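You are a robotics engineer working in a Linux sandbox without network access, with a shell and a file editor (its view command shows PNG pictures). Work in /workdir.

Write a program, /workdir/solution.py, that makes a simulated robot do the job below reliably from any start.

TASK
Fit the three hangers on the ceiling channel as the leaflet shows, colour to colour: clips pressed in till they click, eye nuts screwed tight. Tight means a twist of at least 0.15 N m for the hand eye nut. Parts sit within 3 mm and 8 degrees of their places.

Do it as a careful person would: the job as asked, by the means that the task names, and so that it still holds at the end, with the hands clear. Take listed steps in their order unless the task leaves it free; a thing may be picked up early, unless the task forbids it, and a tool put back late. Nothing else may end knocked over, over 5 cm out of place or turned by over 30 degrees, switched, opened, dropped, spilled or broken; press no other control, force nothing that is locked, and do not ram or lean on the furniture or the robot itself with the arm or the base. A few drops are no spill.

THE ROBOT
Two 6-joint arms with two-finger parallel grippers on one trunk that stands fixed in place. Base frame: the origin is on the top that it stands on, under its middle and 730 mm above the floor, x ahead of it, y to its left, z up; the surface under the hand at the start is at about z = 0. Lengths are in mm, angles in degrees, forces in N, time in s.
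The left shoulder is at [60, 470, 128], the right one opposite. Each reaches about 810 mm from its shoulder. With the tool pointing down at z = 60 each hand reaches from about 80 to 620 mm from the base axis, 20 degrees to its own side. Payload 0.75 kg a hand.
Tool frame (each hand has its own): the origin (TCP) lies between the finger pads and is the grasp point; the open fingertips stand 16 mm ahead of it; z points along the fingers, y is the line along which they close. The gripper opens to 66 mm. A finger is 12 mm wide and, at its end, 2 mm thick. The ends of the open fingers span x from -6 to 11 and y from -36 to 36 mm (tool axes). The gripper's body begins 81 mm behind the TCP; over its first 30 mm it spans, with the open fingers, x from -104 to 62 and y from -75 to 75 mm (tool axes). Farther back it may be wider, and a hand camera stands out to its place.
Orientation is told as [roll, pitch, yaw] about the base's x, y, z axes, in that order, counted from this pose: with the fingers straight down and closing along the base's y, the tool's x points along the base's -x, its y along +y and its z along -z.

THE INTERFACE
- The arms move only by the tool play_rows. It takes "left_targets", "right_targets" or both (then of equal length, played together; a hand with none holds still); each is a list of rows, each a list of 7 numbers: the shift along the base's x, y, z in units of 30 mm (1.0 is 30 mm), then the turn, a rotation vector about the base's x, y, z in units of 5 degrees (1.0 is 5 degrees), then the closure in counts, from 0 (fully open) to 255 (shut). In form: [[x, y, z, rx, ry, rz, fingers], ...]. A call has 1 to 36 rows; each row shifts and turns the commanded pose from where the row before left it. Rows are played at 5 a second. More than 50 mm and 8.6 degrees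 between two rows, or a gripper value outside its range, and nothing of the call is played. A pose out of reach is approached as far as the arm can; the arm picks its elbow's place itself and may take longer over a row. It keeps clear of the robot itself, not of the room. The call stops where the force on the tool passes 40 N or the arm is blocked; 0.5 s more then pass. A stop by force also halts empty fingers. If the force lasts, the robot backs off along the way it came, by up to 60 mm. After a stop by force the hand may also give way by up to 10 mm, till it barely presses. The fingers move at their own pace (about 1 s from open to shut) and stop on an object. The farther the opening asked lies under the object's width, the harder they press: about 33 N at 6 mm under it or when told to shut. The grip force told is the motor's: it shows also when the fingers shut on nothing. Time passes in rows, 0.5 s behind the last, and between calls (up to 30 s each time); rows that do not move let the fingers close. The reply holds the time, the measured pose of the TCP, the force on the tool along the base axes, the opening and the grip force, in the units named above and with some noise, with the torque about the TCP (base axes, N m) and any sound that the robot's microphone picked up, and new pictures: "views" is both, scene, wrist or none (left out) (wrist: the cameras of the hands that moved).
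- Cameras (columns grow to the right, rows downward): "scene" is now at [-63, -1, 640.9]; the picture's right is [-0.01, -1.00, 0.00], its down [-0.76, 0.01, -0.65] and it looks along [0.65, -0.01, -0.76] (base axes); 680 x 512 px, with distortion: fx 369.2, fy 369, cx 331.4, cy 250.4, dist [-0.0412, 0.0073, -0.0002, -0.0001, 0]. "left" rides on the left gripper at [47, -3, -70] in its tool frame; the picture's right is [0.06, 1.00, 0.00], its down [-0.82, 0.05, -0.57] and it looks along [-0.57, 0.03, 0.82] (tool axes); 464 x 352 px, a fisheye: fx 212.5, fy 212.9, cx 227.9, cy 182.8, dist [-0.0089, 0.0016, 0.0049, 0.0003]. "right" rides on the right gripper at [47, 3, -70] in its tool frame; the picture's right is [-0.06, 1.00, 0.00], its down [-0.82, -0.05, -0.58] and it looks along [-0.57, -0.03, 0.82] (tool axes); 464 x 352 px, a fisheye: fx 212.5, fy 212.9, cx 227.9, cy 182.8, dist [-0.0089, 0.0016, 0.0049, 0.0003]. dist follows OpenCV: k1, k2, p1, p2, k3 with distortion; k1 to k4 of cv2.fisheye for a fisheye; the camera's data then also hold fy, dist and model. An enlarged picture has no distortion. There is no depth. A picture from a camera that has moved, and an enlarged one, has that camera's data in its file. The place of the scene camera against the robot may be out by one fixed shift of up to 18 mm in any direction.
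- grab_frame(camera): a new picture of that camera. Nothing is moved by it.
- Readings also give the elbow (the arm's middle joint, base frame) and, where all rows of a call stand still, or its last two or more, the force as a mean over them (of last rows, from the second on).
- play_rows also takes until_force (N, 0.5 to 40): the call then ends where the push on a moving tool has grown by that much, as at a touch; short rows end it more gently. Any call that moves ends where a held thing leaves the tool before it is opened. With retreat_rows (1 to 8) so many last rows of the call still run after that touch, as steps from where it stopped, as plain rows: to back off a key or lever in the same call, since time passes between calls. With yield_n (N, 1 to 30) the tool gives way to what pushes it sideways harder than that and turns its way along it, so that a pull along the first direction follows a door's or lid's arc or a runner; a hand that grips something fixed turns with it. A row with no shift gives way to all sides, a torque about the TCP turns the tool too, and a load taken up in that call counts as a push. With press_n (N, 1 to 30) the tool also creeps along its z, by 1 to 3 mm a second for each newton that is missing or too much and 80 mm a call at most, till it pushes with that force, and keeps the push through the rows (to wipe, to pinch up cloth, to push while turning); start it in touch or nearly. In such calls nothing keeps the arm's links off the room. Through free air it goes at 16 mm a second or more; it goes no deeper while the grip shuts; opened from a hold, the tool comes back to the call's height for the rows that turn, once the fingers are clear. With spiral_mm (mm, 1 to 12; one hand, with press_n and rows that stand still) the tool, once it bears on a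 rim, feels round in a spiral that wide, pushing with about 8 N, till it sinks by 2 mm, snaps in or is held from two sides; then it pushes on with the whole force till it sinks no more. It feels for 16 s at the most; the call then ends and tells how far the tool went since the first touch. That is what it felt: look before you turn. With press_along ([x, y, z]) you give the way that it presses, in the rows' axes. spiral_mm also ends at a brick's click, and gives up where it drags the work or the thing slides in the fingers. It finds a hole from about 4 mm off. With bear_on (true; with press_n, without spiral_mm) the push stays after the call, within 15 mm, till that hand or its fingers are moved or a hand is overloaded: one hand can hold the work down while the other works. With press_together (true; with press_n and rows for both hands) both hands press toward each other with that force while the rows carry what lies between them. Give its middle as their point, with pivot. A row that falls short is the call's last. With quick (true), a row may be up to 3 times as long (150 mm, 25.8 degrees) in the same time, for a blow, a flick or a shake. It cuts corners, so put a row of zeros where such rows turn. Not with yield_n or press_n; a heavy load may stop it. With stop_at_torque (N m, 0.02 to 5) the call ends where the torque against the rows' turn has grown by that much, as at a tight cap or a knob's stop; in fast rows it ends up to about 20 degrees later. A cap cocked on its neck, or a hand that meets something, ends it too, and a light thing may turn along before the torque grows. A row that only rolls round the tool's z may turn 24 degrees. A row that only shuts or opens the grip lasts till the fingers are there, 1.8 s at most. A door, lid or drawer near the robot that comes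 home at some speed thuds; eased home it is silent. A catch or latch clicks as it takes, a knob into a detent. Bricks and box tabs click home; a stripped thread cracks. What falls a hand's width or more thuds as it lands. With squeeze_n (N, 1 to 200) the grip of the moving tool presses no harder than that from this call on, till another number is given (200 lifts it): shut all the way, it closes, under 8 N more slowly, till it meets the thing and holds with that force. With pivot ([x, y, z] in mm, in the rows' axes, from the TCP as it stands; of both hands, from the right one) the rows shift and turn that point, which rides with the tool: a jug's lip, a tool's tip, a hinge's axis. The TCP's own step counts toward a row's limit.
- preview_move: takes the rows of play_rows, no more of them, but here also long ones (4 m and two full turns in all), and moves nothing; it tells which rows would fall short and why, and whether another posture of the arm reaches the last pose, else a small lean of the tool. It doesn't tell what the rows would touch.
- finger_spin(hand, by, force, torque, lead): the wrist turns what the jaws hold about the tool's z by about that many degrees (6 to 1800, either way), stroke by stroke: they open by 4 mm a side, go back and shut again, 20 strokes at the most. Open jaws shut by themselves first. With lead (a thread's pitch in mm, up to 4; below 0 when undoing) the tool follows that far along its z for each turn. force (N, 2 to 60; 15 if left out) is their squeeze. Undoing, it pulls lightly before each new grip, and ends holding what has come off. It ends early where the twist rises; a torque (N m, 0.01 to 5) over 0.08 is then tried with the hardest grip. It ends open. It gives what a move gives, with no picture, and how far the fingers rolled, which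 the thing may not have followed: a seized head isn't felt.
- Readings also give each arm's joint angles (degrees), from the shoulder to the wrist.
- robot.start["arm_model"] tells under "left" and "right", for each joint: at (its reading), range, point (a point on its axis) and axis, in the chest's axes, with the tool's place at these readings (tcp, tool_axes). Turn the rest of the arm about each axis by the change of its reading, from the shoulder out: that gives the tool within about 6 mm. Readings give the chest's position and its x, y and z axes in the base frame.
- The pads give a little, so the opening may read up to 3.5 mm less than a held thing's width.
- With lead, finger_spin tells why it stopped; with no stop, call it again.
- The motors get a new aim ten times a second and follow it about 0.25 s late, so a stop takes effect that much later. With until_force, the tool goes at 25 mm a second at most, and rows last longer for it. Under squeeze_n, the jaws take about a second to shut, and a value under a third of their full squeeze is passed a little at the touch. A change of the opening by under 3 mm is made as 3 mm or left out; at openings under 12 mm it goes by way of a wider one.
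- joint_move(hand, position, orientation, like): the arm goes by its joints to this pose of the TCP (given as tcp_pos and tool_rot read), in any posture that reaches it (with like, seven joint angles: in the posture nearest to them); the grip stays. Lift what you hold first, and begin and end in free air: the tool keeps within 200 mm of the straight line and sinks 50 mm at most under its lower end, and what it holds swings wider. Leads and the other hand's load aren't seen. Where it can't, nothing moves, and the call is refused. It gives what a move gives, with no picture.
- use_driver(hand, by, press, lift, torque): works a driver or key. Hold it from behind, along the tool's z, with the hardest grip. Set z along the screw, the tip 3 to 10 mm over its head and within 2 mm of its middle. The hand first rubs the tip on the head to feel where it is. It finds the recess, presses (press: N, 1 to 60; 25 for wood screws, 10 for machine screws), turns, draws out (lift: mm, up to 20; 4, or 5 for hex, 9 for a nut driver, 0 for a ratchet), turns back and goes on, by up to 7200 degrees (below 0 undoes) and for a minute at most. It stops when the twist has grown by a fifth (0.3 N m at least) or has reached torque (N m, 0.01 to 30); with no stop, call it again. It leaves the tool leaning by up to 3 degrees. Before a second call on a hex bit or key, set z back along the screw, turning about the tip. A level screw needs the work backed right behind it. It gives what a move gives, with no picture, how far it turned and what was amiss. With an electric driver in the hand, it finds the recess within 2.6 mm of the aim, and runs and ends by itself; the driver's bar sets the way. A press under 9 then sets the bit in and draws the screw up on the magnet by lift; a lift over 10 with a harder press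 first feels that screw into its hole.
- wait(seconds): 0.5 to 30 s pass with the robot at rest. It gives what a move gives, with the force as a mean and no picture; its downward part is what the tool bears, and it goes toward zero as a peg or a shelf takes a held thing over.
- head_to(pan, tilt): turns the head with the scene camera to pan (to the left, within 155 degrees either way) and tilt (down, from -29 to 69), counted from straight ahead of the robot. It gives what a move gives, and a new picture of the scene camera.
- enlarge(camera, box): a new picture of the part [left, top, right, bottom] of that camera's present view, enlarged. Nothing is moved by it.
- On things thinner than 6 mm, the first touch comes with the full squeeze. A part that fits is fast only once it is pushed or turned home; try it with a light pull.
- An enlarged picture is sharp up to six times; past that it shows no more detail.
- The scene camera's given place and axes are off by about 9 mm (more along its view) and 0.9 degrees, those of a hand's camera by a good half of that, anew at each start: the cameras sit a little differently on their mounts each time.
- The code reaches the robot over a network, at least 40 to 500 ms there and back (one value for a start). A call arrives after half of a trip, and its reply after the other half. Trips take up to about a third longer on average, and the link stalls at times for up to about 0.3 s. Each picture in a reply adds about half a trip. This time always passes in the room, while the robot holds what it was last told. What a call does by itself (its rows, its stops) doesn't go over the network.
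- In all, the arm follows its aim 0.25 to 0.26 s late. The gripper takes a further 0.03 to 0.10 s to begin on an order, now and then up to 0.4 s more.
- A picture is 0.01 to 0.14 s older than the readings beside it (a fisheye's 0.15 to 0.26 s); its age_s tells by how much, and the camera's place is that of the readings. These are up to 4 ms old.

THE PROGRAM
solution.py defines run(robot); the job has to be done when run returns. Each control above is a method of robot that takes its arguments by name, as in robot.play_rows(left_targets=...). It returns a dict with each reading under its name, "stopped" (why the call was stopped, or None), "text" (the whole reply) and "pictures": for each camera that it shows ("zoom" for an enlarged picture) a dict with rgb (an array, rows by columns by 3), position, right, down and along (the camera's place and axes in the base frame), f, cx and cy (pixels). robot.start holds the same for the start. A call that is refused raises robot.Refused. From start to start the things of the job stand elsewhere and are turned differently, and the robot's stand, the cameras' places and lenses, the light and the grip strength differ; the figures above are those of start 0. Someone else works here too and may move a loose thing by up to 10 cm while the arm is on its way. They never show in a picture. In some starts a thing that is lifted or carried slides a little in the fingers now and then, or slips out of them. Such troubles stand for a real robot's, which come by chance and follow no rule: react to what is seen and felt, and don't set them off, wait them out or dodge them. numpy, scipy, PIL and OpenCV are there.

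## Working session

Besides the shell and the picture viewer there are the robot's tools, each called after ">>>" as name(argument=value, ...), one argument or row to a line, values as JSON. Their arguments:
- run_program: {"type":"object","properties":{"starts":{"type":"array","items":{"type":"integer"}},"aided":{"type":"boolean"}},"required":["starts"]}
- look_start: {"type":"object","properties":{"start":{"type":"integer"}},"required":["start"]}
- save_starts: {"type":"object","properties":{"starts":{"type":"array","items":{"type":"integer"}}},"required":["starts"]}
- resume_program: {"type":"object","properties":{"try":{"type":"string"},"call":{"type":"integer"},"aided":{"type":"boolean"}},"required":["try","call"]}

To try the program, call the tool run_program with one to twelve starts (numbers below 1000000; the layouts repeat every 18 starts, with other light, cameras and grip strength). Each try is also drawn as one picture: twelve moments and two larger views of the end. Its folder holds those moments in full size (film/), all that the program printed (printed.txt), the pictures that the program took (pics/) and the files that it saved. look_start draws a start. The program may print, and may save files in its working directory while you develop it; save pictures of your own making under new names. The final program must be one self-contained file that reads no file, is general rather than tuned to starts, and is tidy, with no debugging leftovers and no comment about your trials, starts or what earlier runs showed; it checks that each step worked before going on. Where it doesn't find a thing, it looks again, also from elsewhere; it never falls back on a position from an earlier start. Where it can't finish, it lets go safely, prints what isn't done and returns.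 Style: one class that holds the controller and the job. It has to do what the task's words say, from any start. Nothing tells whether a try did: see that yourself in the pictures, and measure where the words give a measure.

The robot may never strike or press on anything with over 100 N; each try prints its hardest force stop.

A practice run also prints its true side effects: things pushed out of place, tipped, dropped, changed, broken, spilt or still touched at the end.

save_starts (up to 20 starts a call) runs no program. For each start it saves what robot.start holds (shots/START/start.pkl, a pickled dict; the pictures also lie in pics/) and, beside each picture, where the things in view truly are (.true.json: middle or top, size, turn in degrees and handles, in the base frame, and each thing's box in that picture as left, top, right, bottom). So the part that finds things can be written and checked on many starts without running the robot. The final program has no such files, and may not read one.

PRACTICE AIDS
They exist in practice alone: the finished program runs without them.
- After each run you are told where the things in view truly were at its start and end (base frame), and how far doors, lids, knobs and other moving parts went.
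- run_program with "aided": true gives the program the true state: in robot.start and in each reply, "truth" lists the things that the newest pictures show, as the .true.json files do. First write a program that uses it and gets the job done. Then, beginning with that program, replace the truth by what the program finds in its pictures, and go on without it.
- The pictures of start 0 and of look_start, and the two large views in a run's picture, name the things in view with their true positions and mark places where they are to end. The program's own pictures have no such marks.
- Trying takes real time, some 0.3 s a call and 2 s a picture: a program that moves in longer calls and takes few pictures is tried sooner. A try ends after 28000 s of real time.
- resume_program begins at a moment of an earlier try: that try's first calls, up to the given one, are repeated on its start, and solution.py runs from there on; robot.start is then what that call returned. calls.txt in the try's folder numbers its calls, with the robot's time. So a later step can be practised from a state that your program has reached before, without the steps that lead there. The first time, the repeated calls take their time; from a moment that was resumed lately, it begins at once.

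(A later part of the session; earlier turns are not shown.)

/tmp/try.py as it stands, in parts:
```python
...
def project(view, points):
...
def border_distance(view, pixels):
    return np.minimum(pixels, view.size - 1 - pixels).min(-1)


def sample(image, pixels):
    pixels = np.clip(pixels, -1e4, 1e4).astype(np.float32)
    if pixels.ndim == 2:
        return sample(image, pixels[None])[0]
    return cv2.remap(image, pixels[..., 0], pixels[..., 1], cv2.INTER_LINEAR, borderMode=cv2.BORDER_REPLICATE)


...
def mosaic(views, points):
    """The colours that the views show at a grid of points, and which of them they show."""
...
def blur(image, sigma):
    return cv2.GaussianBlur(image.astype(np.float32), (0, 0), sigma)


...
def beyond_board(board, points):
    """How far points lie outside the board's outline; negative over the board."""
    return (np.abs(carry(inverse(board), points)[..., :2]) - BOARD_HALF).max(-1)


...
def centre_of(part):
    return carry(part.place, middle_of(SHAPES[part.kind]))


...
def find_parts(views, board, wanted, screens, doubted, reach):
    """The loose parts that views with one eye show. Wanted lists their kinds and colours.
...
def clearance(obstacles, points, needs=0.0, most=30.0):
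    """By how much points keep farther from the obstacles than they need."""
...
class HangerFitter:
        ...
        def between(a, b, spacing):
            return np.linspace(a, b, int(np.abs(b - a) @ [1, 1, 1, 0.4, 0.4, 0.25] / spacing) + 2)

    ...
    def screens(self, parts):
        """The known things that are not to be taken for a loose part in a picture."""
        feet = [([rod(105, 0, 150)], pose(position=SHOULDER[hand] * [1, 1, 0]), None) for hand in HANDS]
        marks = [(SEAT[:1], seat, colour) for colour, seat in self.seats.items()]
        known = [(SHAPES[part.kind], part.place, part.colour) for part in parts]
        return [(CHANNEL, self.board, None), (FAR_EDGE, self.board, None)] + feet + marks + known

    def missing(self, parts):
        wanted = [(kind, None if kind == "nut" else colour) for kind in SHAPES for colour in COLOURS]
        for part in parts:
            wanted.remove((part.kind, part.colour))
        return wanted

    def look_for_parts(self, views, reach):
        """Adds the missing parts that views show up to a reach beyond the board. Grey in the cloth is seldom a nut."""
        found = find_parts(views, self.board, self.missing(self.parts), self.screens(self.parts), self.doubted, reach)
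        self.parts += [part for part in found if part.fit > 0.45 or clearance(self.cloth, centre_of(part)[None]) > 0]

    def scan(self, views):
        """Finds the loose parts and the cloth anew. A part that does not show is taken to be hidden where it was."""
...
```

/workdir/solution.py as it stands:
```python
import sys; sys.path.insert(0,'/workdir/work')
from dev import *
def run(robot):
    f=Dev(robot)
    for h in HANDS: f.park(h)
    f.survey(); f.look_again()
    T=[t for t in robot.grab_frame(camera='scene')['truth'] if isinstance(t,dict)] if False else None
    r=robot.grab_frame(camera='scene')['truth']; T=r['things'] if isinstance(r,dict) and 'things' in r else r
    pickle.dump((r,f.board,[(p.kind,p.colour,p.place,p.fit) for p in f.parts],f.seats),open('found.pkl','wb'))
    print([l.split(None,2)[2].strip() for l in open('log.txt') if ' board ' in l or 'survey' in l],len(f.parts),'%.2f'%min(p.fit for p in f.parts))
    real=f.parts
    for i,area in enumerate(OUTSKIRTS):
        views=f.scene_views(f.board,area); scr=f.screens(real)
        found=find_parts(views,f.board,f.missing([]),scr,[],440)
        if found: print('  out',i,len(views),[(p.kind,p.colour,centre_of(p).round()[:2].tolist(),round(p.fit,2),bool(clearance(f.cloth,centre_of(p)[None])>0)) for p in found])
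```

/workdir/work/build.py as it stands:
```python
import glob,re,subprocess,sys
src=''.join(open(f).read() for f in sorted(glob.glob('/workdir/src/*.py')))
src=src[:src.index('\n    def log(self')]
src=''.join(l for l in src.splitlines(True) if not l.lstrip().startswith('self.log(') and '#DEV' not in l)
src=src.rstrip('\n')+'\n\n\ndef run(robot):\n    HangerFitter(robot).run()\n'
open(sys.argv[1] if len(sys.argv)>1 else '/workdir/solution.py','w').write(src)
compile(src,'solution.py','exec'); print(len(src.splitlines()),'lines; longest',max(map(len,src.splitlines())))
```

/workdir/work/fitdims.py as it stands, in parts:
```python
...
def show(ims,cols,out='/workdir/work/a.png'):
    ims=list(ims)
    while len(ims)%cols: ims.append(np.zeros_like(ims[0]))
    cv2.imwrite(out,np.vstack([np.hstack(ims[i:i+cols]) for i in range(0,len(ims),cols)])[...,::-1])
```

```bash
cd /workdir && cat src/d_room.py work/t_59.py
```

```text
# ---------------------------------------------------------------- keeping clear of things

FULL_OPENING = 66.0
FINGER = ((16, 4.5, 2), (2, 7, 10), (-36, 12, 36), (-75, 17, 36))  # at each z: half its width, and its thickness
GRIPPER = [block((-24, -75, -111), (24, 75, -72)), block((-112, -25, -138), (-60, 25, -92)),
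           block((-60, -20, -125), (24, 20, -95)), block((24, -9, -100), (60, 9, -62)),
           block((-25, -25, -225), (25, 25, -111))]
TABLE = [block((-2000, -2000, -100), (2000, 2000, 0))]
ARM_FOOT, MAST, CHEST = [rod(105, 0, 25), rod(75, 0, 170)], [rod(60, 0, 700)], [rod(38, 80, 180)]
LEAFLET = [block((0, -215, 0), (200, 215, 290))]
# Points in the tool's frame, and how far the robot keeps each of them from the middle of the arm's foot.
FOOT_ZONE = np.array([(-15, 0, -123, 188), (0, 36, -24, 143), (0, -36, -24, 143), (-91, 0, -118, 143)], float)
# These are given in the board's frame.
BOARD = [block(np.r_[-BOARD_HALF - 3, 0], np.r_[BOARD_HALF + 3, BOARD_TOP])]
WALLS = [block((CHANNEL_X + side * 17.8, -180, BOARD_TOP), (CHANNEL_X + side * 22.5, 180, 33)) for side in (-1, 1)]
CHANNEL = WALLS + [block((CHANNEL_X + side * x0, y0, BOARD_TOP), (CHANNEL_X + side * x1, y1, top)) for side in (-1, 1)
                   for x0, x1, y0, y1, top in ((0, 22.5, -180, 180, 16.2), (0, 22.5, 180, 191, 30), (0, 22.5, -191, -180, 30),
                                               (22.5, 32, -165, -135, 27), (22.5, 32, -15, 15, 27), (22.5, 32, 135, 165, 27))]
TROUGH = [block((CHANNEL_X - 17, -180, 0), (CHANNEL_X + 17, 180, 28))]
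FAR_EDGE = [block((BOARD_HALF[0] - 4, -BOARD_HALF[1], BOARD_TOP), (BOARD_HALF[0] + 14, BOARD_HALF[1], BOARD_TOP + 8))]
PEGS = [block((x - 2.5, y - 2.5, 15), (x + 2.5, y + 2.5, 27)) for x, y in ((51, -242), (-8.5, -332.5), (-79, -252))]


def finger_pieces(opening):
    return [np.array([(x * half, side * (opening / 2 + y * thick), z)
                      for x in (-1, 1) for y in (0, 1) for z, half, thick in cuts])
            for side in (-1, 1) for cuts in zip(FINGER, FINGER[1:])]


def skin(piece, spacing):
    """Points over the faces of a piece with eight corners."""
    corners = piece.reshape(2, 2, 2, 3)
    shares = [np.linspace(0, 1, int(norm(np.diff(corners, axis=i)).max() / spacing) + 2) for i in range(3)]
    points = np.einsum("ia,jb,kc,abcd->ijkd", *[np.c_[1 - share, share] for share in shares], corners)
    inner = np.zeros(points.shape[:3], bool)
    inner[1:-1, 1:-1, 1:-1] = True
    return points[~inner]


@lru_cache(maxsize=None)
def hand_points(opening):
    """Points over the gripper, and the room that each of them needs."""
    points = np.vstack([skin(piece, 5 if piece[:, 2].min() > -40 else 10) for piece in finger_pieces(opening)]
                       + [skin(solid.pieces[0], 14) for solid in GRIPPER])
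    return points, np.clip(0.06 * (16 - points[:, 2]), 0, 8)


def finger_mask(view, tool, opening):
    mask = np.zeros(view.size[::-1], np.uint8)
    for piece in finger_pieces(opening):
        pixels = np.clip(project(view, carry(tool, skin(piece, 10))), -5000, 5000)
        cv2.fillConvexPoly(mask, cv2.convexHull(pixels.astype(np.int32)), 255)
    return grow(mask, int(view.focal[0] / 60)).astype(np.uint8)


def arm_points(hand, joints, opening):
    """Points over the gripper and along the forearm, and the room that each of them needs."""
    links, (points, needs) = link_poses(hand, joints), hand_points(int(opening))
    forearm = np.linspace(links[2][:3, 3], links[4][:3, 3], 8)
    return np.vstack([carry(links[-1], points), forearm]), np.r_[needs, [45] * len(forearm)]


def obstacle(shape, place=np.eye(4), room=2.0):
    corners = carry(place, corners_of(shape))
    return Record(shape=shape, into=inverse(place), room=room, low=corners.min(0), high=corners.max(0))


def clearance(obstacles, points, needs=0.0, most=30.0):
    """By how much points keep farther from the obstacles than they need."""
    needs, least = np.broadcast_to(needs, len(points)), most
    low, high = (points - needs[:, None]).min(0), (points + needs[:, None]).max(0)
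    for each in obstacles:
        reach = max(least, 0) + each.room
        if (each.low < high + reach).all() and (each.high > low - reach).all():
            near = (np.maximum(each.low - points, points - each.high).max(1) < needs + reach).nonzero()[0]
            if len(near):
                distances = distance_to(each.shape, carry(each.into, points[near])) - needs[near]
                least = min(least, distances.min() - each.room)
    return least


def joint_margin(joints):
    return -np.inf if joints is None else np.minimum(joints - JOINT_LOW, JOINT_HIGH - joints).min()


def backed(tool, distance):
    return shifted(tool, -distance * tool[:3, 2])


def foot_room(hand, tool):
    """By how much the gripper keeps out of the zone round the arm's foot that the robot does not enter."""
    return (norm(carry(tool, FOOT_ZONE[:, :3]) - np.r_[SHOULDER[hand][:2], 30]) - FOOT_ZONE[:, 3]).min()


def raised(hand, joints, height, pull):
    """The joint angles with the wrist lifted and drawn in, and the tool turned as little as may be."""
    tool = shifted(forward(hand, joints), height * EZ)
    for drawn in range(pull, 400, 10):
        found = backward(hand, shifted(tool, turn(EZ, joints[0]) @ EX * -drawn))
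        if found is not None and found[2] > min(JOINT_LOW[2] + 8, joints[2] - 0.1):
            if np.abs(found - joints)[[3, 5]].max() > 25:
                found[3:] = joints[3:]
            return np.clip(found, JOINT_LOW, JOINT_HIGH)
    return joints


# ---------------------------------------------------------------- ways to hold the parts, or to push them

SHOVE = 35.0  # how far a part is pushed out of a tight place
PUSH_POINTS = {"clip": (10, 25), "damper": (13,), "nut": (1.5, 37, 65)}  # where along its axis


def hold(spin, lean, height, depth, width, gap, flip=0, cost=0.0):
    """A grasp in a part's frame. The jaws close across its axis, and the tool leans on it about that line, then flips.

    The tool's z crosses the axis at the height, by depth ahead of the TCP. The fingers come in with a gap a side."""
    rotation = turn(EZ, spin) @ turn(EY, -lean) @ DOWN @ turn(EZ, flip)
    return Record(tool=pose(rotation, height * EZ - depth * rotation[:, 2]), width=width, opening=width + 2 * gap,
                  cost=cost + 0.4 * max(9 - gap, 0))


def fitting_holds(part):
    """The grasps from above in which a standing part can be fitted."""
    if tilt_of(part.place) > 12:
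        return []
    if part.kind == "clip":
        return [hold(spin, 0, 18, 6, 40, gap) for gap in (9, 5) for spin in (90, 270)]
    if part.kind == "damper":
        return [hold(spin, 0, 20, 9, 30, gap) for gap in (10, 5) for spin in range(0, 360, 20)]
    return [hold(spin, 0, 65, 2, 6, 12) for spin in (0, 180)]


def moving_holds(part):
    """The grasps in which a part can be stood up or carried elsewhere. Of each list of values the first is the best."""
    def holds(spins, widths, *values, cost=0.0):
        return [hold(spin, lean, height, depth, width, gap, flip, cost + 0.6 * (i + j + k))
                for (spin, width), flip, gap in product(zip(spins, cycle(widths)), (0, 180), (10, 5))
                for (i, lean), (j, height), (k, depth) in product(*map(enumerate, values))]

    def above(grasps, least):
        return [each for each in grasps if carry(each.tool, [(-6, 0, 16), (6, 0, 16)])[:, 2].min() > least]

    standing, level = tilt_of(part.place) < 30, heading(-part.place[2, :3])
    if part.kind == "nut" and standing:
        return holds((0, 180), (6,), (0, 25), (65,), (2,))
    if part.kind == "nut":
        shank = holds((level,), (6,), (62, 56, 68, 50, 80, 97, 112), (37, 42, 33, 30), (7, 9, 10.5, 11.5, 12.5))
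        hexagon = holds((level,), (14,), (62, 56, 68, 50, 80, 97), (16, 14), (9, 11), cost=3)
        return above(shank, 23) + above(hexagon, 5)
    if standing:
        spins, widths = (range(0, 360, 90), (38, 40)) if part.kind == "clip" else (range(0, 360, 30), (30,))
        return holds(spins, widths, (0, 20, 40), (18,), (6,))
    spin = 90 * round(level / 90) if part.kind == "clip" else level
    width = 30 if part.kind == "damper" else 40 if spin % 180 else 38
    heights = (15, 21) if part.kind == "damper" else (15,)
    across = holds((spin,), (width,), (45, 52, 38, 60, 70, 81, 96, 110), heights, (6, 12, 17))
    by_the_cup = holds((level,), (38,), (45, 30, 60, 81), (26,), (6, 12), cost=1)
    by_the_ends = [hold(level + lean, 90, 13, depth, 26, gap, flip, depth / 4.5 + abs(lean) / 20)
                   for lean, depth, gap, flip in product((0, -20, 20, -35, 35), (9, 20), (10, 5), (90, 270))]
    return across + (by_the_ends if part.kind == "damper" else by_the_cup * bool(abs(level - spin) > 15))


def stands_up(grasp):
    """Whether the gripper keeps off the ground when the part in this grasp stands."""
    points, needs = hand_points(int(grasp.opening))
    return (carry(grasp.tool, points)[:, 2] - needs).min() > 1


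def places_on(kind, rotation, spots):
    """The places, with their costs, of a part that is turned so, in any heading, and stands with its middle over a spot."""
    lowest, middle = (corners_of(SHAPES[kind]) @ rotation.T)[:, 2].min(), rotation @ middle_of(SHAPES[kind])
    return [(cost, pose(turn(EZ, yaw), spot) @ pose(rotation, -np.r_[middle[:2], lowest]))
            for cost, spot in spots for yaw in range(0, 360, 30)]


def finger_paths(part, way):
    """Where a fingertip can start beside a part to push it along a level way, how far it has to go, and a cost."""
    def distances(points):
        return distance_to(SHAPES[part.kind], carry(inverse(part.place), points))

    for station, height in product(PUSH_POINTS[part.kind], (1.5, BOARD_TOP + 1.5, 35.5)):
        line = np.r_[carry(part.place, station * EZ)[:2], height] + np.outer(np.arange(-45, 16), way)
        wall = distances(line[:, None] + np.outer(np.arange(10), EZ))
        overlaps, free = ((wall < 0) * np.arange(10)).max(1), wall.min(1) > 8
        for touch in np.nonzero((overlaps[1:] > 1) & (overlaps[:-1] <= 1))[0]:
            back = free[touch::-1].argmax()
            if 0 < back < 20 and overlaps[touch - back:touch].max() <= 1:
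                yield line[touch - back], back + SHOVE, 18 / overlaps[touch:touch + 12].max()


def cramp(things, spot):
    """A cost for how little room there is round a spot on the ground, and over it."""
    return sum(weight * (most - clearance(things, spot[None] + height * EZ, most=most))
               for height, most, weight in ((12, 55, 0.1), (130, 120, 0.05)))
import sys,resource; sys.path.insert(0,'/workdir/work'); from t_55 import *
def rss(n): print(n,resource.getrusage(0).ru_maxrss//1024,'%.1f'%time.process_time())
P=sorted(glob.glob('/workdir/runs/052_start1008/pics/*.png')); rss('import')
sc=[p for p in P if 'scene' in p][1]; Z=[p for p in P if 'zoom' in p]; print(len(Z))
sc=load(sc); board=find_boards(sc)[0]; rss('boards'); views=[load(p) for p in Z[:6]]
for v in views: v.pose=sc.pose
camera_from_board(views,board); rss('cam'); ch=make_map(views,board); rss('map')
f=HangerFitter(Record(start=pickle.load(open('/workdir/shots/0/start.pkl','rb')))); f.board=board; f.seats=find_seats(views,board)
find_cloth(views,board); rss('cloth'); overview_of(views,board,f.screens([]),220); rss('over')
f.scan(views); rss('scan')
```

```bash
cd /workdir && cat src/d_parts.py
```

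```text
# ---------------------------------------------------------------- the parts, and finding them

# A part's z is its axis, from its foot up. A seat's x runs along the channel, from the board under the mark's middle.
SHAPES = {
    "clip": [block((-19.75, -16.8, 0.2), (19.75, 16.8, 18.7)), rod(19.35, 18.7, 32.7, "colour", 15.7, 22),
             rod(3.05, 22, 56.7), rod(2.1, 56.7, 57.7)],
    "damper": [rod(15, 2.5, 9.6, "colour"), rod(15, 16.4, 23.5, "colour"), rod(13.7, 0, 26, "colour", 3.6)],
    "nut": [rod(12, 0, 3.1), rod(7, 3.1, 20.9), rod(3.05, 20.9, 51), ring(11.9, 3, 65)]}
SEAT = [block((-12, -12, 1.1), (12, 12, 1.2), "colour")] + [solid for s in (-1, 1) for solid in (
    block((s * 21.25, -8, 1.2), (s * 22.75, 8, 4.2)), block((-45, s * 17.8, 17), (45, s * 22.5, 18)),
    block((-45, s * 21, 0), (45, s * 22.5, 17)))]
COLOURS = ("green", "blue", "red")
STACK = {"clip": 1.2, "damper": 22.0, "nut": 48.0}  # the height of a fitted clip over its seat, and of the others over it
ENTRY = {"clip": 17.0, "damper": 35.7, "nut": 9.7}  # how high over its place a part first meets the hanger
GRIP_HEIGHT = {"clip": 24, "damper": 29, "nut": 67}
# How a part can rest: its tilt, its roll about its axis, the height of its middle, and the turn that repeats its look.
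RESTS = {"clip": ((0, 0, 29, 180), (81, 90, 21, 360), (90, 0, 20, 360)),
         "damper": ((0, 0, 13, 15), (90, 0, 15, 180)),
         "nut": ((0, 0, 40, 180), (97, 90, 7, 360))}
# At the board's edge a nut may also roll so that its ring dips, or slope from the board down to the table.
ROLLED_NUT = ((99, 50, 5, 360), (99, 130, 5, 360), (99, 0, 5, 360))
SLOPING_NUT = ((109, 90, 15, 360), (85, 90, 15, 360))
# Against the channel a part can lodge at any tilt and roll.
LODGINGS = {"clip": [(0, 0)] + list(product(range(15, 136, 15), range(0, 180, 30))),
            "damper": list(product(range(0, 91, 15), [0])),
            "nut": list(product(range(60, 131, 10), range(0, 180, 45)))}
NUT_BALANCE = 29.0  # the height of the nut's centre of mass
OVERHANG = 14.0  # a part whose middle is no farther beyond the board's edge lies on the board


def hanger_shape(count):
    """A clip, with its damper if count is 2."""
    damper = [rod(s.radius, s.low + STACK["damper"], s.high + STACK["damper"], s.paint, s.bore) for s in SHAPES["damper"]]
    return SHAPES["clip"] + damper * (count > 1)


def resting(kind, rest, yaw, middle):
    rotation = turn(EZ, yaw) @ turn(EY, rest[0]) @ turn(EZ, rest[1])
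    return pose(rotation, middle - rotation @ middle_of(SHAPES[kind]))


def bedded(place, roll, board, eye):
    """The place of a lying nut that looks the same from an eye but rests on what is under it, such as the board's edge."""
    ends, along, slopes = carry(place, [0 * EZ, 80 * EZ]), np.arange(81.0), np.arange(-0.45, 0.2, 0.01)
    girth = np.interp(along, (3, 4, 21, 22), (12, 7, 7, 3))
    girth += abs(np.cos(np.radians(roll))) * np.sqrt(np.maximum(12 ** 2 - (along - 65) ** 2, 0))
    for _ in range(4):
        feet = (ground(board, np.linspace(*ends, len(along))) + girth - np.outer(slopes, along)).max(1)
        best = (feet + NUT_BALANCE * slopes).argmin()
        heights = feet[best] + slopes[best] * along[[0, -1]]
        ends = eye + (ends - eye) * ((heights - eye[2]) / (ends[:, 2] - eye[2]))[:, None]
    return resting("nut", (angle_between(ends[1] - ends[0], EZ), roll), heading(ends[1] - ends[0]), ends.mean(0))


def centre_of(part):
    return carry(part.place, middle_of(SHAPES[part.kind]))


def tilt_of(place):
    return angle_between(place[:3, 2], EZ)


def paint_evidence(colours):
    """For each paint, from -1 to 1, how surely each pixel shows it."""
    r, g, b = np.moveaxis(np.log(colours + 6), -1, 0)
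    leads = {"green": 2 * g - r - b - 0.5, "blue": b - r - 0.3, "red": np.minimum(r + b - 2 * g - 0.35, r - b - 0.5),
             "cloth": np.minimum(r - b - 0.95, 0.3 - np.abs(r + b - 2 * g))}
    return {paint: np.clip(lead / 0.15, -1, 1) for paint, lead in leads.items()}


def edge_field(image, full):
    """Each edge as a vector of twice its angle, of length 1 from a slope of full on."""
    dy, dx = np.gradient(image, axis=(0, 1))
    field = np.stack([(dx * dx - dy * dy).sum(-1), (2 * dx * dy).sum(-1)], -1)
    size = norm(field)[..., None] + 1e-9
    return field / size * np.minimum(np.sqrt(size) / full, 1)


def evidence_in(view, screens):
    """What a close-up shows of the paints, of metal and of edges, but for the known things that screen it."""
    evidence, light = paint_evidence(view.smooth), np.log(view.smooth + 12)
    around = np.log(cv2.medianBlur(view.smooth.astype(np.uint8), 61) + 12.0)
    r, g, b = np.moveaxis(light - around, -1, 0)
    grey = np.clip((b - r) / 0.05 - 1 + np.clip(g / 0.2, 0, 1.5), -1, 1)
    evidence["metal"] = np.minimum(grey, -np.max(list(evidence.values()), 0))
    evidence["edges"] = blur(edge_field(light, 0.12), 0.8)
    for image in evidence.values():
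        image[~view.seen] = 0
    for shape, place, colour in screens:
        covered = grow(silhouette(shape, place, view), 2)
        for paint in {"metal", "edges", colour or "metal"}:
            evidence[paint][covered] = 0
    return evidence


def close_up(views, target, half=75):
    """A picture made from views with one eye, that looks at a target with one pixel to the millimetre."""
    eye = views[0].pose[:3, 3]
    aimed = pose(swing(views[0].pose[:3, 2], target - eye) @ views[0].pose[:3, :3], eye)
    distance, span = norm(target - eye), np.arange(-half, half + 1)
    view = Record(pose=aimed, size=np.array([len(span)] * 2), model=None, dist=None, hidden=None,
                  focal=np.array([distance] * 2), centre=np.array([half, half], float))
    points = carry(aimed, grid(span, span, distance).swapaxes(0, 1))
    view.smooth, view.seen = mosaic(views, points)
    for each in views:
        if each.hidden is not None:
            pixels = project(each, points)
            view.seen &= (sample(each.hidden, pixels) == 0) | (border_distance(each, pixels) < 0)
    view.seen = ~grow(~view.seen, 2)
    return view


def matcher(view, evidence, kind, colour, reach=30):
    """A function that slides a resting part over a close-up at several yaws, and gives the best share, pixel and yaw."""
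    maps = np.dstack([evidence[colour or "metal"], evidence["metal"], evidence["edges"]]).astype(np.float32)
    maps = cv2.copyMakeBorder(maps, *[reach] * 4, cv2.BORDER_CONSTANT)

    def match(place):
        picture = silhouette(SHAPES[kind], place, view)
        x, y, w, h = cv2.boundingRect(grow(picture, 3).astype(np.uint8))
        picture = picture[y:y + h, x:x + w]
        rim = grow(picture, 3) & ~grow(picture, 1)
        masks = np.dstack([picture == 2, picture == 1]).astype(float)
        outline = edge_field(blur(masks, 0.8), 0.45)
        model = np.dstack([masks[..., 0] - rim * bool(colour), 0.4 * masks[..., 1] - 0.4 * rim, 2.5 * outline])
        scores = cv2.matchTemplate(maps[y:y + h + 2 * reach, x:x + w + 2 * reach], model.astype(np.float32), cv2.TM_CCORR)
        pixel = np.array(np.unravel_index(scores.argmax(), scores.shape))[::-1] - reach + view.centre
        return scores.max() / np.abs(model).sum(), pixel

    def best_yaw(rest, height, yaws):
        found = [(*match(resting(kind, rest, yaw, on_plane(view, view.centre, height))), yaw) for yaw in yaws]
        return max(found, key=lambda each: each[0])

    return best_yaw


def target_of(view):
    return carry(view.pose, EZ * view.focal[0])


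def best_rests(view, evidence, kind, colour, board):
    """For each way that a part can rest, the place near the middle of a close-up that explains it best."""
    best_yaw, target, parts = matcher(view, evidence, kind, colour), target_of(view), []
    for rest in RESTS[kind] + (ROLLED_NUT + SLOPING_NUT) * bool(kind == "nut" and -40 < beyond_board(board, target) < 40):
        overhang = -np.inf if rest in SLOPING_NUT else OVERHANG
        yaws = range(0, rest[3], 6 if kind == "nut" else 12)
        share, pixel, yaw = best_yaw(rest, ground(board, target, overhang) + rest[2], yaws)
        height = ground(board, on_plane(view, pixel, BOARD_TOP + rest[2]), overhang) + rest[2]
        place = resting(kind, rest, yaw, on_plane(view, pixel, height))
        if kind == "nut" and rest[0] and rest not in SLOPING_NUT:
            place = bedded(place, rest[1], board, view.pose[:3, 3])
        parts.append(Record(kind=kind, colour=colour, on=None, share=share, place=place))
    return parts


def rate(part, views, view, evidence, lean, hiders=()):
    """Fits a part to the views' edges, and rates how well it fits. Only a near camera can tell its height."""
    shape, near = SHAPES[part.kind], norm(views[0].pose[:3, 3] - part.place[:3, 3]) < 300
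    spread = np.array([5, 5, 4 if near else 0.3, lean, lean, 10])
    part.place, edges = fit_edges(shape, part.place, views, spread, (3.5, 2, 1.2) + (0.8, 0.5) * bool(near), hiders)
    painted = evidence[part.colour][silhouette(shape, part.place, view) == 2].mean() if part.colour else 1
    part.fit = (edges + part.share) / 2 * np.clip(painted + 0.3, 0, 1)
    return part


def at_channel(board, point):
    return (np.abs(carry(inverse(board), point)[:2] - (CHANNEL_X, 0)) < (62, 225)).all()


def lodged(place, shape, board, eye):
    """The lowest place that looks the same from an eye, and at which a shape hardly cuts into the channel."""
    walls = np.array([grid(CHANNEL_X + np.array([-22, -18, 18, 22]), np.arange(-190, 191, 2), z) for z in (23, 28, 33)])
    middle, lowest = carry(place, middle_of(shape)), carry(place, corners_of(shape))[:, 2].min()
    for height in BOARD_TOP + np.arange(1, 20):
        found = shifted(place, (eye - middle) * (height - lowest) / (eye - middle)[2])
        if distance_to(shape, carry(inverse(found) @ board, walls)).min() > -1.5:
            break
    return found


def lodged_part(views, view, kind, colour, board, screens):
    """The likeliest place of a part that may lie in any way, in the channel or on it, and be partly hidden there."""
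    others = [screen for screen in screens if screen[0] is not CHANNEL]
    hiders = [(WALLS, board)] + [(shape, place) for shape, place, _ in others if norm(place[:3, 3] - target_of(view)) < 70]
    evidence = {**evidence_in(view, others), "metal": evidence_in(view, screens)["metal"]}
    for shape, place in hiders * bool(colour):
        evidence[colour][(silhouette(shape, place, view) > 0) & (evidence[colour] < 0)] = 0
    best_yaw, found, parts = matcher(view, evidence, kind, colour, 45 if kind == "nut" else 30), [], []
    eye, height = view.pose[:3, 3], BOARD_TOP + 22
    for rest in LODGINGS[kind]:
        share, pixel, yaw = best_yaw(rest, height, range(0, 360, 8 if kind == "nut" else 15))
        found.append((share, resting(kind, rest, yaw, on_plane(view, pixel, height))))
    for (share, place), nearer in product(sorted(found, key=lambda each: -each[0])[:5], (-4, 0, 4)):
        place = shifted(lodged(place, SHAPES[kind], board, eye), -nearer * view.pose[:3, 2])
        part = Record(kind=kind, colour=colour, on=None, share=share, place=place)
        parts.append(rate(part, views, view, evidence, 10, hiders))
    best = max(parts, key=lambda part: part.fit)
    best.fit -= 0.05
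    return best


def best_part(views, view, kind, colour, board, screens, may_lodge, known=None):
    """The part's likeliest place near the middle of a close-up, and how well it fits."""
    evidence = evidence_in(view, screens)
    parts = best_rests(view, evidence, kind, colour, board)
    most = max(part.share for part in parts)
    if known is not None:
        parts.append(Record(kind=kind, colour=colour, on=None, share=most, place=known))
    for part in parts:
        part.fit = 0.0
        if part.share > max(most - 0.1, 0.2):
            rate(part, views, view, evidence, 0.7 if tilt_of(part.place) < 3 else 4)
    if may_lodge and max(part.fit for part in parts) < 0.55 and at_channel(board, target_of(view)):
        parts.append(lodged_part(views, view, kind, colour, board, screens))
    return max(parts, key=lambda part: part.fit)


def likeliest(shape, paint, places, view, count):
    """Of many places for a shape, some unlike ones at which it follows a picture's edges and its paint's border best."""
    points, along, _ = visible_edges(shape, places[0], Record(**{**vars(view), "hidden": None}))
    scale = view.focal[0] / norm(carry(places[0], middle_of(shape)) - view.pose[:3, 3])
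    field = blur(edge_field(np.log(view.smooth + 12), 0.04) * (view.hidden == 0)[..., None], 0.7 * scale)

    def edges_at(place):
        pixels = project(view, carry(place, points))
        return pixels, unit(project(view, carry(place, points + 0.5 * along)) - pixels)[:, ::-1] * [-1, 1]

    def across(image, pixels, normals):
        return sample(image, pixels + 1.5 * scale * normals) - sample(image, pixels - 1.5 * scale * normals)

    def score(place):
        pixels, normals = edges_at(place)
        x, y = normals.T
        total = (sample(field, pixels) * np.c_[x * x - y * y, 2 * x * y]).sum(1) + border * across(paint, pixels, normals)
        return np.sum(total * (border_distance(view, pixels) > 0))

    border, best = across(np.float32(silhouette(shape, places[0], view) == 2), *edges_at(places[0])), []
    for place in sorted(places, key=score, reverse=True):
        if len(best) < count and all(norm(carry(place, points) - carry(other, points)).max() > 3.5 for other in best):
            best.append(place)
    return best


def find_grip(shape, colour, grip, view):
    """How a part sits between the fingers, where it may have slid or swung, and how well that fits; in the tool's frame."""
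    paint = np.float32(paint_evidence(view.smooth)[colour] / 2 + 0.5 if colour else 0 * view.hidden)
    expected = len(visible_edges(shape, grip, view)[0])

    def fitted_from(place):
        place, share = fit_edges(shape, place, [view], np.array([2, 0.4, 2, 0.7, 2.5, 0.7]), (3, 2, 1.2, 0.8, 0.5))
        share *= min(len(visible_edges(shape, place, view)[0]) / (expected + 1), 1)
        if colour:
            drawn = silhouette(shape, place, view)
            inside, rim = (mask & (view.hidden == 0) for mask in (drawn == 2, grow(drawn, 12) & ~grow(drawn, 3)))
            share *= min(paint[inside].sum() / (inside.sum() + 1) - paint[rim].sum() / (rim.sum() + 1) + 0.1, 1)
        return place, share

    stayed = fitted_from(grip)
    if stayed[1] > 0.75:
        return stayed
    slides = product(range(-12, 13, 2), range(-8, 23, 3), range(-35, 36, 5))
    places = [grip] + [pose(turn(EY, swung), (x, 0, z)) @ grip for x, z, swung in slides]
    slid = max(map(fitted_from, likeliest(shape, paint, places, view, 8)), key=lambda found: found[1])
    return slid if slid[1] > stayed[1] + 0.08 else stayed


def blobs(mask, points, least):
    """Points spread over the larger patches of a mask."""
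    _, labels, stats, _ = cv2.connectedComponentsWithStats(mask.astype(np.uint8))
    seeds = []
    for label in np.nonzero(stats[1:, 4] >= least)[0] + 1:
        patch = points[labels == label]
        while len(patch) >= least:
            seeds.append(patch[norm(patch - patch[norm(patch - patch.mean(0)).argmax()]) < 85].mean(0))
            patch = patch[norm(patch - seeds[-1]) > 48]
    return seeds


def overview_of(views, board, screens, reach):
    """The evidence over the table up to a reach beyond the board, and where each pixel lies at a part's height."""
    eye, ahead = views[0].pose[:3, 3], np.mean([on_plane(view, view.size / 2, 28) for view in views], 0)
    overview = close_up(views, ahead, int(0.8 * norm(ahead - eye)))
    at = on_plane(overview, grid(*[np.arange(overview.size[0])] * 2, 0).swapaxes(0, 1)[..., :2], 28)
    overview.seen &= ((at - eye) @ overview.pose[:3, 2] > 0) & (norm(at - eye) < 2.2 * eye[2])
    x, y, _ = np.moveaxis(carry(inverse(board), at), -1, 0)
    overview.seen &= (beyond_board(board, at) < reach) & (x < np.where(np.abs(y) > 240, 380, 185)) & (y > -510)
    return overview, evidence_in(overview, screens), at


def find_parts(views, board, wanted, screens, doubted, reach):
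    """The loose parts that views with one eye show. Wanted lists their kinds and colours.

    A match counts for less at a doubted place, where a closer look has shown nothing."""
    _, evidence, at = overview_of(views, board, screens, reach)
    evidence["metal"] = np.minimum(blur(evidence["metal"], 1), 3 * blur(norm(evidence["edges"]), 3) - 1)
    trials = [Record(kind=kind, colour=colour, view=close_up(views, seed), part=None)
              for kind, colour in dict.fromkeys(wanted)
              for seed in blobs(evidence[colour or "metal"] > 0.2, at, 120 if colour else 200)]
    parts, wanted, screens = [], list(wanted), list(screens)
    for colours, may_lodge in product((COLOURS, (None,)), (False, True)):
        for trial in trials:
            if at_channel(board, target_of(trial.view)):
                trial.part = None
        while True:
            left = [trial for trial in trials if (trial.kind, trial.colour) in wanted and trial.colour in colours]
            for trial in left:
                if trial.part is None:
                    trial.part = best_part(views, trial.view, trial.kind, trial.colour, board, screens, may_lodge)
                    trial.part.fit -= 0.07 * sum(norm(centre_of(trial.part) - place) < 40 for place in doubted)
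            part = max((trial.part for trial in left), key=lambda p: p.fit, default=None)
            if part is None or part.fit < (0.32 if may_lodge else 0.5):
                break
            parts.append(part)
            part.views = [max(views, key=lambda view: border_distance(view, project(view, centre_of(part))))]
            wanted.remove((part.kind, part.colour))
            screens.append((SHAPES[part.kind], part.place, part.colour))
            for trial in left:
                if norm(trial.part.place[:3, 3] - part.place[:3, 3]) < 80 and trial.colour == part.colour:
                    trial.part = None
    return parts


def find_seats(views, board):
    """The seat in the channel at each coloured mark that shows."""
    points = carry(board, grid(CHANNEL_X + np.arange(-6, 12), np.arange(-175, 175), BOARD_TOP + 1.2))
    evidence, seats = paint_evidence(mosaic(views, points)[0]), {}
    for colour in COLOURS:
        share = np.clip(evidence[colour], 0, 1).mean(0)
        score = np.convolve(share, np.r_[[-1] * 6, [1] * 25, [-1] * 6] / 25, "same")
        if score.max() > 0.4:
            middle = carry(board, (CHANNEL_X, np.convolve(score, np.ones(5), "same").argmax() - 175, BOARD_TOP))
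            seats[colour] = pose(board[:3, :3] @ turn(EZ, 90), middle)
    return seats


def find_leaflet(view, board):
    """The pose of the foot of the leaflet that leans back behind the board; it is less yellow than the table."""
    foot = board @ pose(turn(EY, 19), (BOARD_HALF[0] + 2, 0, 0))
    colours = np.log(mosaic([view], carry(foot, grid(np.arange(30, 90), np.arange(-340, 341), 0)[..., ::-1]))[0] + 6)
    yellow = np.median(colours @ [0, 1.3, -1], 0)
    score = np.convolve(yellow, np.r_[[1] * 20, [-1] * 20, [0] * 371, [-1] * 20, [1] * 20], "valid")
    return foot @ pose(position=(score.argmax() - len(score) // 2) * EY)


def find_cloth(views, board):
    """Strips that cover the cloth beside the board."""
    points, cell = carry(board, grid(np.arange(-300, 300, 2), np.arange(-700, 700, 2), 4)), 6
    colours, seen = mosaic(views, points)
    cloth = (paint_evidence(colours)["cloth"] > 0) & seen & (beyond_board(board, points) > 0)
    cloth = cv2.erode(cloth.astype(np.uint8), np.ones((4, 4)))
    cloth = cv2.morphologyEx(cloth, cv2.MORPH_CLOSE, np.ones((25, 25)))[::cell, ::cell]
    strips = []
    for row, flags in enumerate(cloth):
        for first, after in np.nonzero(np.diff(np.r_[0, flags, 0]))[0].reshape(-1, 2):
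            low, high = 2 * cell * (np.array([(row, first), (row + 1, after)]) - 0.5) - (300, 700)
            strips.append([block(np.r_[low, 0], np.r_[high, 40])])
    return strips
```

```bash
cd /workdir && cat src/b_board.py; OMP_NUM_THREADS=1 python3 -u work/t_59.py
```

```text
# ---------------------------------------------------------------- the board and its texture

BOARD_HALF, BOARD_TOP, CHANNEL_X = np.array([162.5, 420.0]), 15.0, -70.0


def woodiness(colours):
    """High on the yellow table and low on the brown board, in light and in shadow alike."""
    return np.log(colours + 4) @ [-1, 2, -1]


def board_outline():
    """Points round the board, in its own frame, and the way out of it at each."""
    t = np.linspace(-0.95, 0.95, 60)
    one, zero = np.ones_like(t), np.zeros_like(t)
    rim = np.vstack([np.c_[one, t, zero], np.c_[-one, t, zero], np.c_[t, one, zero], np.c_[t, -one, zero]])
    outward = np.trunc(rim)
    points = rim * np.r_[BOARD_HALF, 0]
    points[outward[:, 0] >= 0, 2] = BOARD_TOP
    return points, outward


def find_boards(view):
    """A few rough poses for the board, first the one at which its outline shows most clearly."""
    cell, steep = 3.0, 0.015
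    xs, ys = np.arange(0, 750, cell), np.arange(-800, 800, cell)
    colours, seen = mosaic([view], grid(xs, ys, BOARD_TOP))
    slopes = [np.clip(g, -steep, steep) * ~grow(~seen, 4) for g in np.gradient(blur(woodiness(colours), 2))]
    points, outward = board_outline()
    found = []
    for yaw in np.arange(-24, 24.1, 1.5):
        for scale in (0.96, 1.0, 1.04):
            at = np.round((points @ turn(EZ, yaw).T)[:, :2] * scale / cell).astype(int)
            low, total = at.min(0), 0
            for slope, weight in zip(slopes, turn(EZ, yaw) @ outward.T):
                kernel = np.zeros(at.max(0) - low + 1, np.float32)
                kernel[tuple((at - low).T)] = weight / (steep * len(at))
                total = total + cv2.matchTemplate(slope.astype(np.float32), kernel, cv2.TM_CCORR)
            i, j = np.unravel_index(total.argmax(), total.shape)
            found.append((total[i, j], pose(turn(EZ, yaw), (xs[i - low[0]], ys[j - low[1]], 0))))
    return [board for clearness, board in sorted(found, key=lambda each: -each[0])[:5] if clearness > 0.3]


def camera_from_board(views, board):
    """Corrects the pose that the views share by the board's known size; gives the share of its outline that fits."""
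    points, outward = board_outline()
    clear = (outward[:, 0] < 1) | (np.abs(points[:, 1]) > 240)
    points, outward = points[clear], outward[clear]
    points, along = carry(board, points), np.cross(EZ, outward) @ board[:3, :3].T
    start, step, found = views[0].pose, np.zeros(6), []

    def misfit(trial):
        for each in views:
            each.pose = nudged(start, trial)
        return np.concatenate([((project(v, p) - px) * n).sum(1) for v, p, px, n in found])

    for reach in (36, 24, 16, 10, 6, 4, 3):
        found.clear()
        for view in views:
            use = border_distance(view, project(view, points)) > reach + 4
            if not use.any():
                continue
            px = project(view, points[use])
            tangent = unit(project(view, points[use] + along[use]) - px)
            normal, offsets = tangent[:, ::-1] * [-1, 1], np.arange(-reach, reach + 0.1, 0.5)
            line = px[:, None] + normal[:, None] * offsets[:, None]
            profile = np.mean([sample(view.smooth, line + k * tangent[:, None]) for k in (-4, -2, 0, 2, 4)], 0)
            shade = (profile / (profile.mean(1, keepdims=True) + 4)) @ [-2, 3.15, -1]
            rise = np.gradient(cv2.GaussianBlur(shade, (25, 1), min(reach / 3, 4), sigmaY=0.01), axis=1)
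            row, i = np.arange(len(px)), rise[:, 1:-1].argmax(1) + 1
            at = offsets[i] + 0.5 * peak_offset(rise[row, i - 1], rise[row, i], rise[row, i + 1])
            found.append((view, points[use], px + normal * at[:, None], normal))
        step = least_squares(misfit, step, loss="cauchy", f_scale=reach / 6, x_scale=[10, 10, 10, 1, 1, 1]).x
        errors = misfit(step)
    return np.mean(np.abs(errors) < 1.5)


def beyond_board(board, points):
    """How far points lie outside the board's outline; negative over the board."""
    return (np.abs(carry(inverse(board), points)[..., :2]) - BOARD_HALF).max(-1)


def ground(board, points, overhang=0.0):
    return np.where(beyond_board(board, points) < overhang, BOARD_TOP, 0.0)


def make_map(views, board):
    """The texture of board and table, millimetre by millimetre."""
    points = carry(board, grid(np.arange(-330, 330), np.arange(-560, 640), 0))
    points[..., 2] = ground(board, points)
    colours, seen = mosaic(views, points)
    x, y, _ = np.moveaxis(carry(inverse(board), points), -1, 0)
    outside = beyond_board(board, points)
    flat = (outside < -3) | (outside > 18)
    flat &= ~((np.abs(x + 65) < 42) & (np.abs(y) < 200)) & ~((x > 158) & (np.abs(y) < 270))
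    return Record(points=points, valid=seen & flat, grain=grain(colours, seen & flat, 1.2, 6))


def match_texture(chart, view, stride, half, reach):
    """Patches of a hand camera's picture that are found again in the map: their places and pixels."""
    points, valid = chart.points[::stride, ::stride], chart.valid[::stride, ::stride]
    rays = view.pose[:3, 3] - points
    steep = rays[..., 2] > 0.38 * norm(rays)
    if not steep.any():
        return np.zeros((0, 3)), np.zeros((0, 2))
    rows, cols = np.nonzero(steep)
    part = np.s_[max(rows.min() - reach, 0):rows.max() + reach, max(cols.min() - reach, 0):cols.max() + reach]
    points, pixels = points[part], project(view, points[part])
    valid = valid[part] & steep[part] & (border_distance(view, pixels) > 1) & (norm(pixels - view.centre) < 228)
    valid &= sample(view.hidden, pixels) == 0
    seen = grain(sample(view.smooth if stride > 1 else view.rgb, pixels), valid, 1.2 / stride ** 0.5, 6 / stride)
    known = (blur(chart.grain, 0.65 * stride) if stride > 1 else chart.grain)[::stride, ::stride][part]
    known = cv2.copyMakeBorder(known, reach, reach, reach, reach, cv2.BORDER_CONSTANT)
    whole = cv2.erode(valid.astype(np.uint8), np.ones((2 * half + 1,) * 2, np.uint8), borderValue=0)
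    spacing = half if whole.sum() > 150 * half ** 2 else half // 2
    places, found = [], []
    for i, j in np.argwhere(whole[::spacing, ::spacing]) * spacing:
        window = known[i - half:i + half + 2 * reach + 1, j - half:j + half + 2 * reach + 1]
        score = cv2.matchTemplate(window, seen[i - half:i + half + 1, j - half:j + half + 1], cv2.TM_CCOEFF_NORMED)
        p, q = np.unravel_index(score.argmax(), score.shape)
        if score[p, q] > 0.5 and 0 < p < 2 * reach and 0 < q < 2 * reach:
            di = p - reach + peak_offset(*score[p - 1:p + 2, q])
            dj = q - reach + peak_offset(*score[p, q - 1:q + 2])
            places.append(points[i, j] + di * unit((points[1, 0] - points[0, 0]) * [1, 1, 0]) * stride
                          + dj * unit((points[0, 1] - points[0, 0]) * [1, 1, 0]) * stride)
            found.append(pixels[i, j])
    return np.reshape(places, (-1, 3)), np.reshape(found, (-1, 2))


def locate_camera(chart, view, lost):
    """Corrects a hand camera's pose by the texture; gives the pose's covariance, or None if it isn't found."""
    start = view.pose
    stages = ((2, 14, 32, (24, 10, 4, 2)), (2, 12, 8, (4, 2))) if lost else ()
    for stride, half, reach, scales in stages + ((1, 14, 7, (2, 0.7)), (1, 14, 3, (0.4,))):
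        places, pixels = match_texture(chart, view, stride, half, reach)
        if len(places) < 15:
            view.pose = start
            return None
        before, step = view.pose, np.zeros(6)

        def misfit(trial):
            view.pose = nudged(before, trial)
            return np.r_[(project(view, places) - pixels).ravel(), trial / [30, 30, 30, 8, 8, 8]]

        for scale in scales:
            solved = least_squares(misfit, step, loss="cauchy", f_scale=scale, x_scale=[3, 3, 3, 1, 1, 1])
            step = solved.x
        errors = norm(misfit(step)[:-6].reshape(-1, 2))
    if np.sum(errors < 1) < max(15, 0.55 * len(errors)):
        view.pose = start
        return None
    return np.linalg.inv(solved.jac.T @ solved.jac) * (2 * np.median(errors)) ** 2


# ---------------------------------------------------------------- the arms' true poses

# Spreads of: the shoulder's place, the joints' zeros, their sag per N m, the camera's place and turn on its mount.
ERROR_SPREAD = np.array([20, 20, 2] + [2.0] * 6 + [0.01, 0.03, 0.1, 0.3, 0.3, 0.05] + [4, 4, 6] + [0.6] * 3)
SIGHTING_NOISE = np.diag(np.array([0.25] * 3 + [0.07] * 3) ** 2)


def true_tool(hand, errors, joints, torques=None):
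    torques = gravity_torques(hand, joints) if torques is None else torques
    return shifted(forward(hand, joints + errors[3:9] + errors[9:15] * torques), errors[:3])


def true_mount(mount, errors):
    return mount @ nudged(np.eye(4), errors[15:])


def joints_for(hand, errors, tool):
    """The joint readings at which the tool truly has this pose, or None out of reach."""
    joints = backward(hand, shifted(tool, -errors[:3]))
    if joints is None:
        return None
    joints = joints - errors[3:9]
    return joints - errors[9:15] * gravity_torques(hand, joints)


def fit_errors(hand, mount, sightings, errors):
    """The arm's errors that explain best where its camera was seen to be."""
    def misfit(trial):
        camera = true_mount(mount, trial)
        gaps = [s.weight @ gap(true_tool(hand, trial, s.joints, s.torques) @ camera, s.camera) for s in sightings]
        return np.concatenate(gaps + [trial / ERROR_SPREAD])

    return least_squares(misfit, errors, loss="soft_l1", f_scale=2, x_scale=ERROR_SPREAD, max_nfev=12, ftol=1e-4).x
import 90 0.4
19
boards 116 1.0
cam 142 1.2
map 260 1.8
cloth 260 2.0
over 422 3.1
scan 424 25.4
```

```bash
cd /workdir && cat > /tmp/e.py <<'EOF'
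import sys; sys.path.insert(0,'work'); from ed import *
between(G,'def mosaic(views, points):','def blur(','''def mosaic(views, points):
    """The colours that the views show at a grid of points, and which of them they show."""
    colours, best = np.zeros(points.shape[:2] + (3,), np.float32), np.zeros(points.shape[:2], np.float32)
    for view, first in product(views, range(0, len(points), 160)):
        rows = np.s_[first:first + 160]
        pixels = project(view, points[rows])
        inside = border_distance(view, pixels)
        better = inside > best[rows]
        colours[rows][better], best[rows][better] = sample(view.smooth, pixels)[better], inside[better]
    return colours, best > 1


''')
between(E,'    def look_for_parts(self, views, reach):','    def scan(self','''    def look_for_parts(self, views, reach):
        """Adds the missing parts that views show up to a reach beyond the board. Far off or on the cloth, only clear ones."""
        for part in find_parts(views, self.board, self.missing(self.parts), self.screens(self.parts), self.doubted, reach):
            middle = centre_of(part)
            if part.fit > 0.45 or beyond_board(self.board, middle) < 120 and clearance(self.cloth, middle[None]) > 0:
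                self.parts.append(part)

''')
EOF
python3 /tmp/e.py && cat work/t_55.py | head -20 && cat work/lib.py | head -20 && python3 work/build.py /tmp/try.py && OMP_NUM_THREADS=1 python3 -u work/t_59.py
```

```text
import sys; sys.path.insert(0,'/workdir/work'); from lib import *
def groups(run):
    out=[]
    for p in sorted(glob.glob(f'/workdir/runs/{run}/pics/*.png'))[3:]:
        if 'scene' in p: out.append([p])
        elif 'zoom' in p and out and len(out[-1])<12: out[-1].append(p)
        else: break
    return out
if __name__=='__main__':
  for g in groups('048_start43'):
    sc=load(g[0]); board,cl=find_board([sc]); views=[load(p) for p in g[1:]]
    for v in views: v.pose=sc.pose
    sh=camera_from_board(views,board); seats=find_seats(views,board)
    print(g[0][-13:],round(cl,2),board[:3,3],round(heading(board[:3,0]),1),'share %.2f'%sh,{k:carry(inverse(board),v[:3,3]).round() for k,v in seats.items()})
import glob, pickle, json, time
_src=''.join(open(f).read() for f in sorted(glob.glob('/workdir/src/*.py')))
open('/tmp/_all.py','w').write(_src)
exec(compile(_src,'/tmp/_all.py','exec'))
np.set_printoptions(precision=2,suppress=True,linewidth=220)
def load(path):
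    j=json.load(open(path[:-4]+'.json')); j['rgb']=cv2.imread(path)[...,::-1].copy(); return make_view(j)
def pack(v): return dict(vars(v),smooth=None)
def unpack(d):
    v=Record(**d); v.smooth=cv2.GaussianBlur(v.rgb.astype(np.float32),(0,0),0.9); return v
2129 lines; longest 128
import 90 0.3
19
boards 115 0.9
cam 140 1.1
map 220 1.7
cloth 221 1.9
over 416 3.0
scan 422 25.4
```

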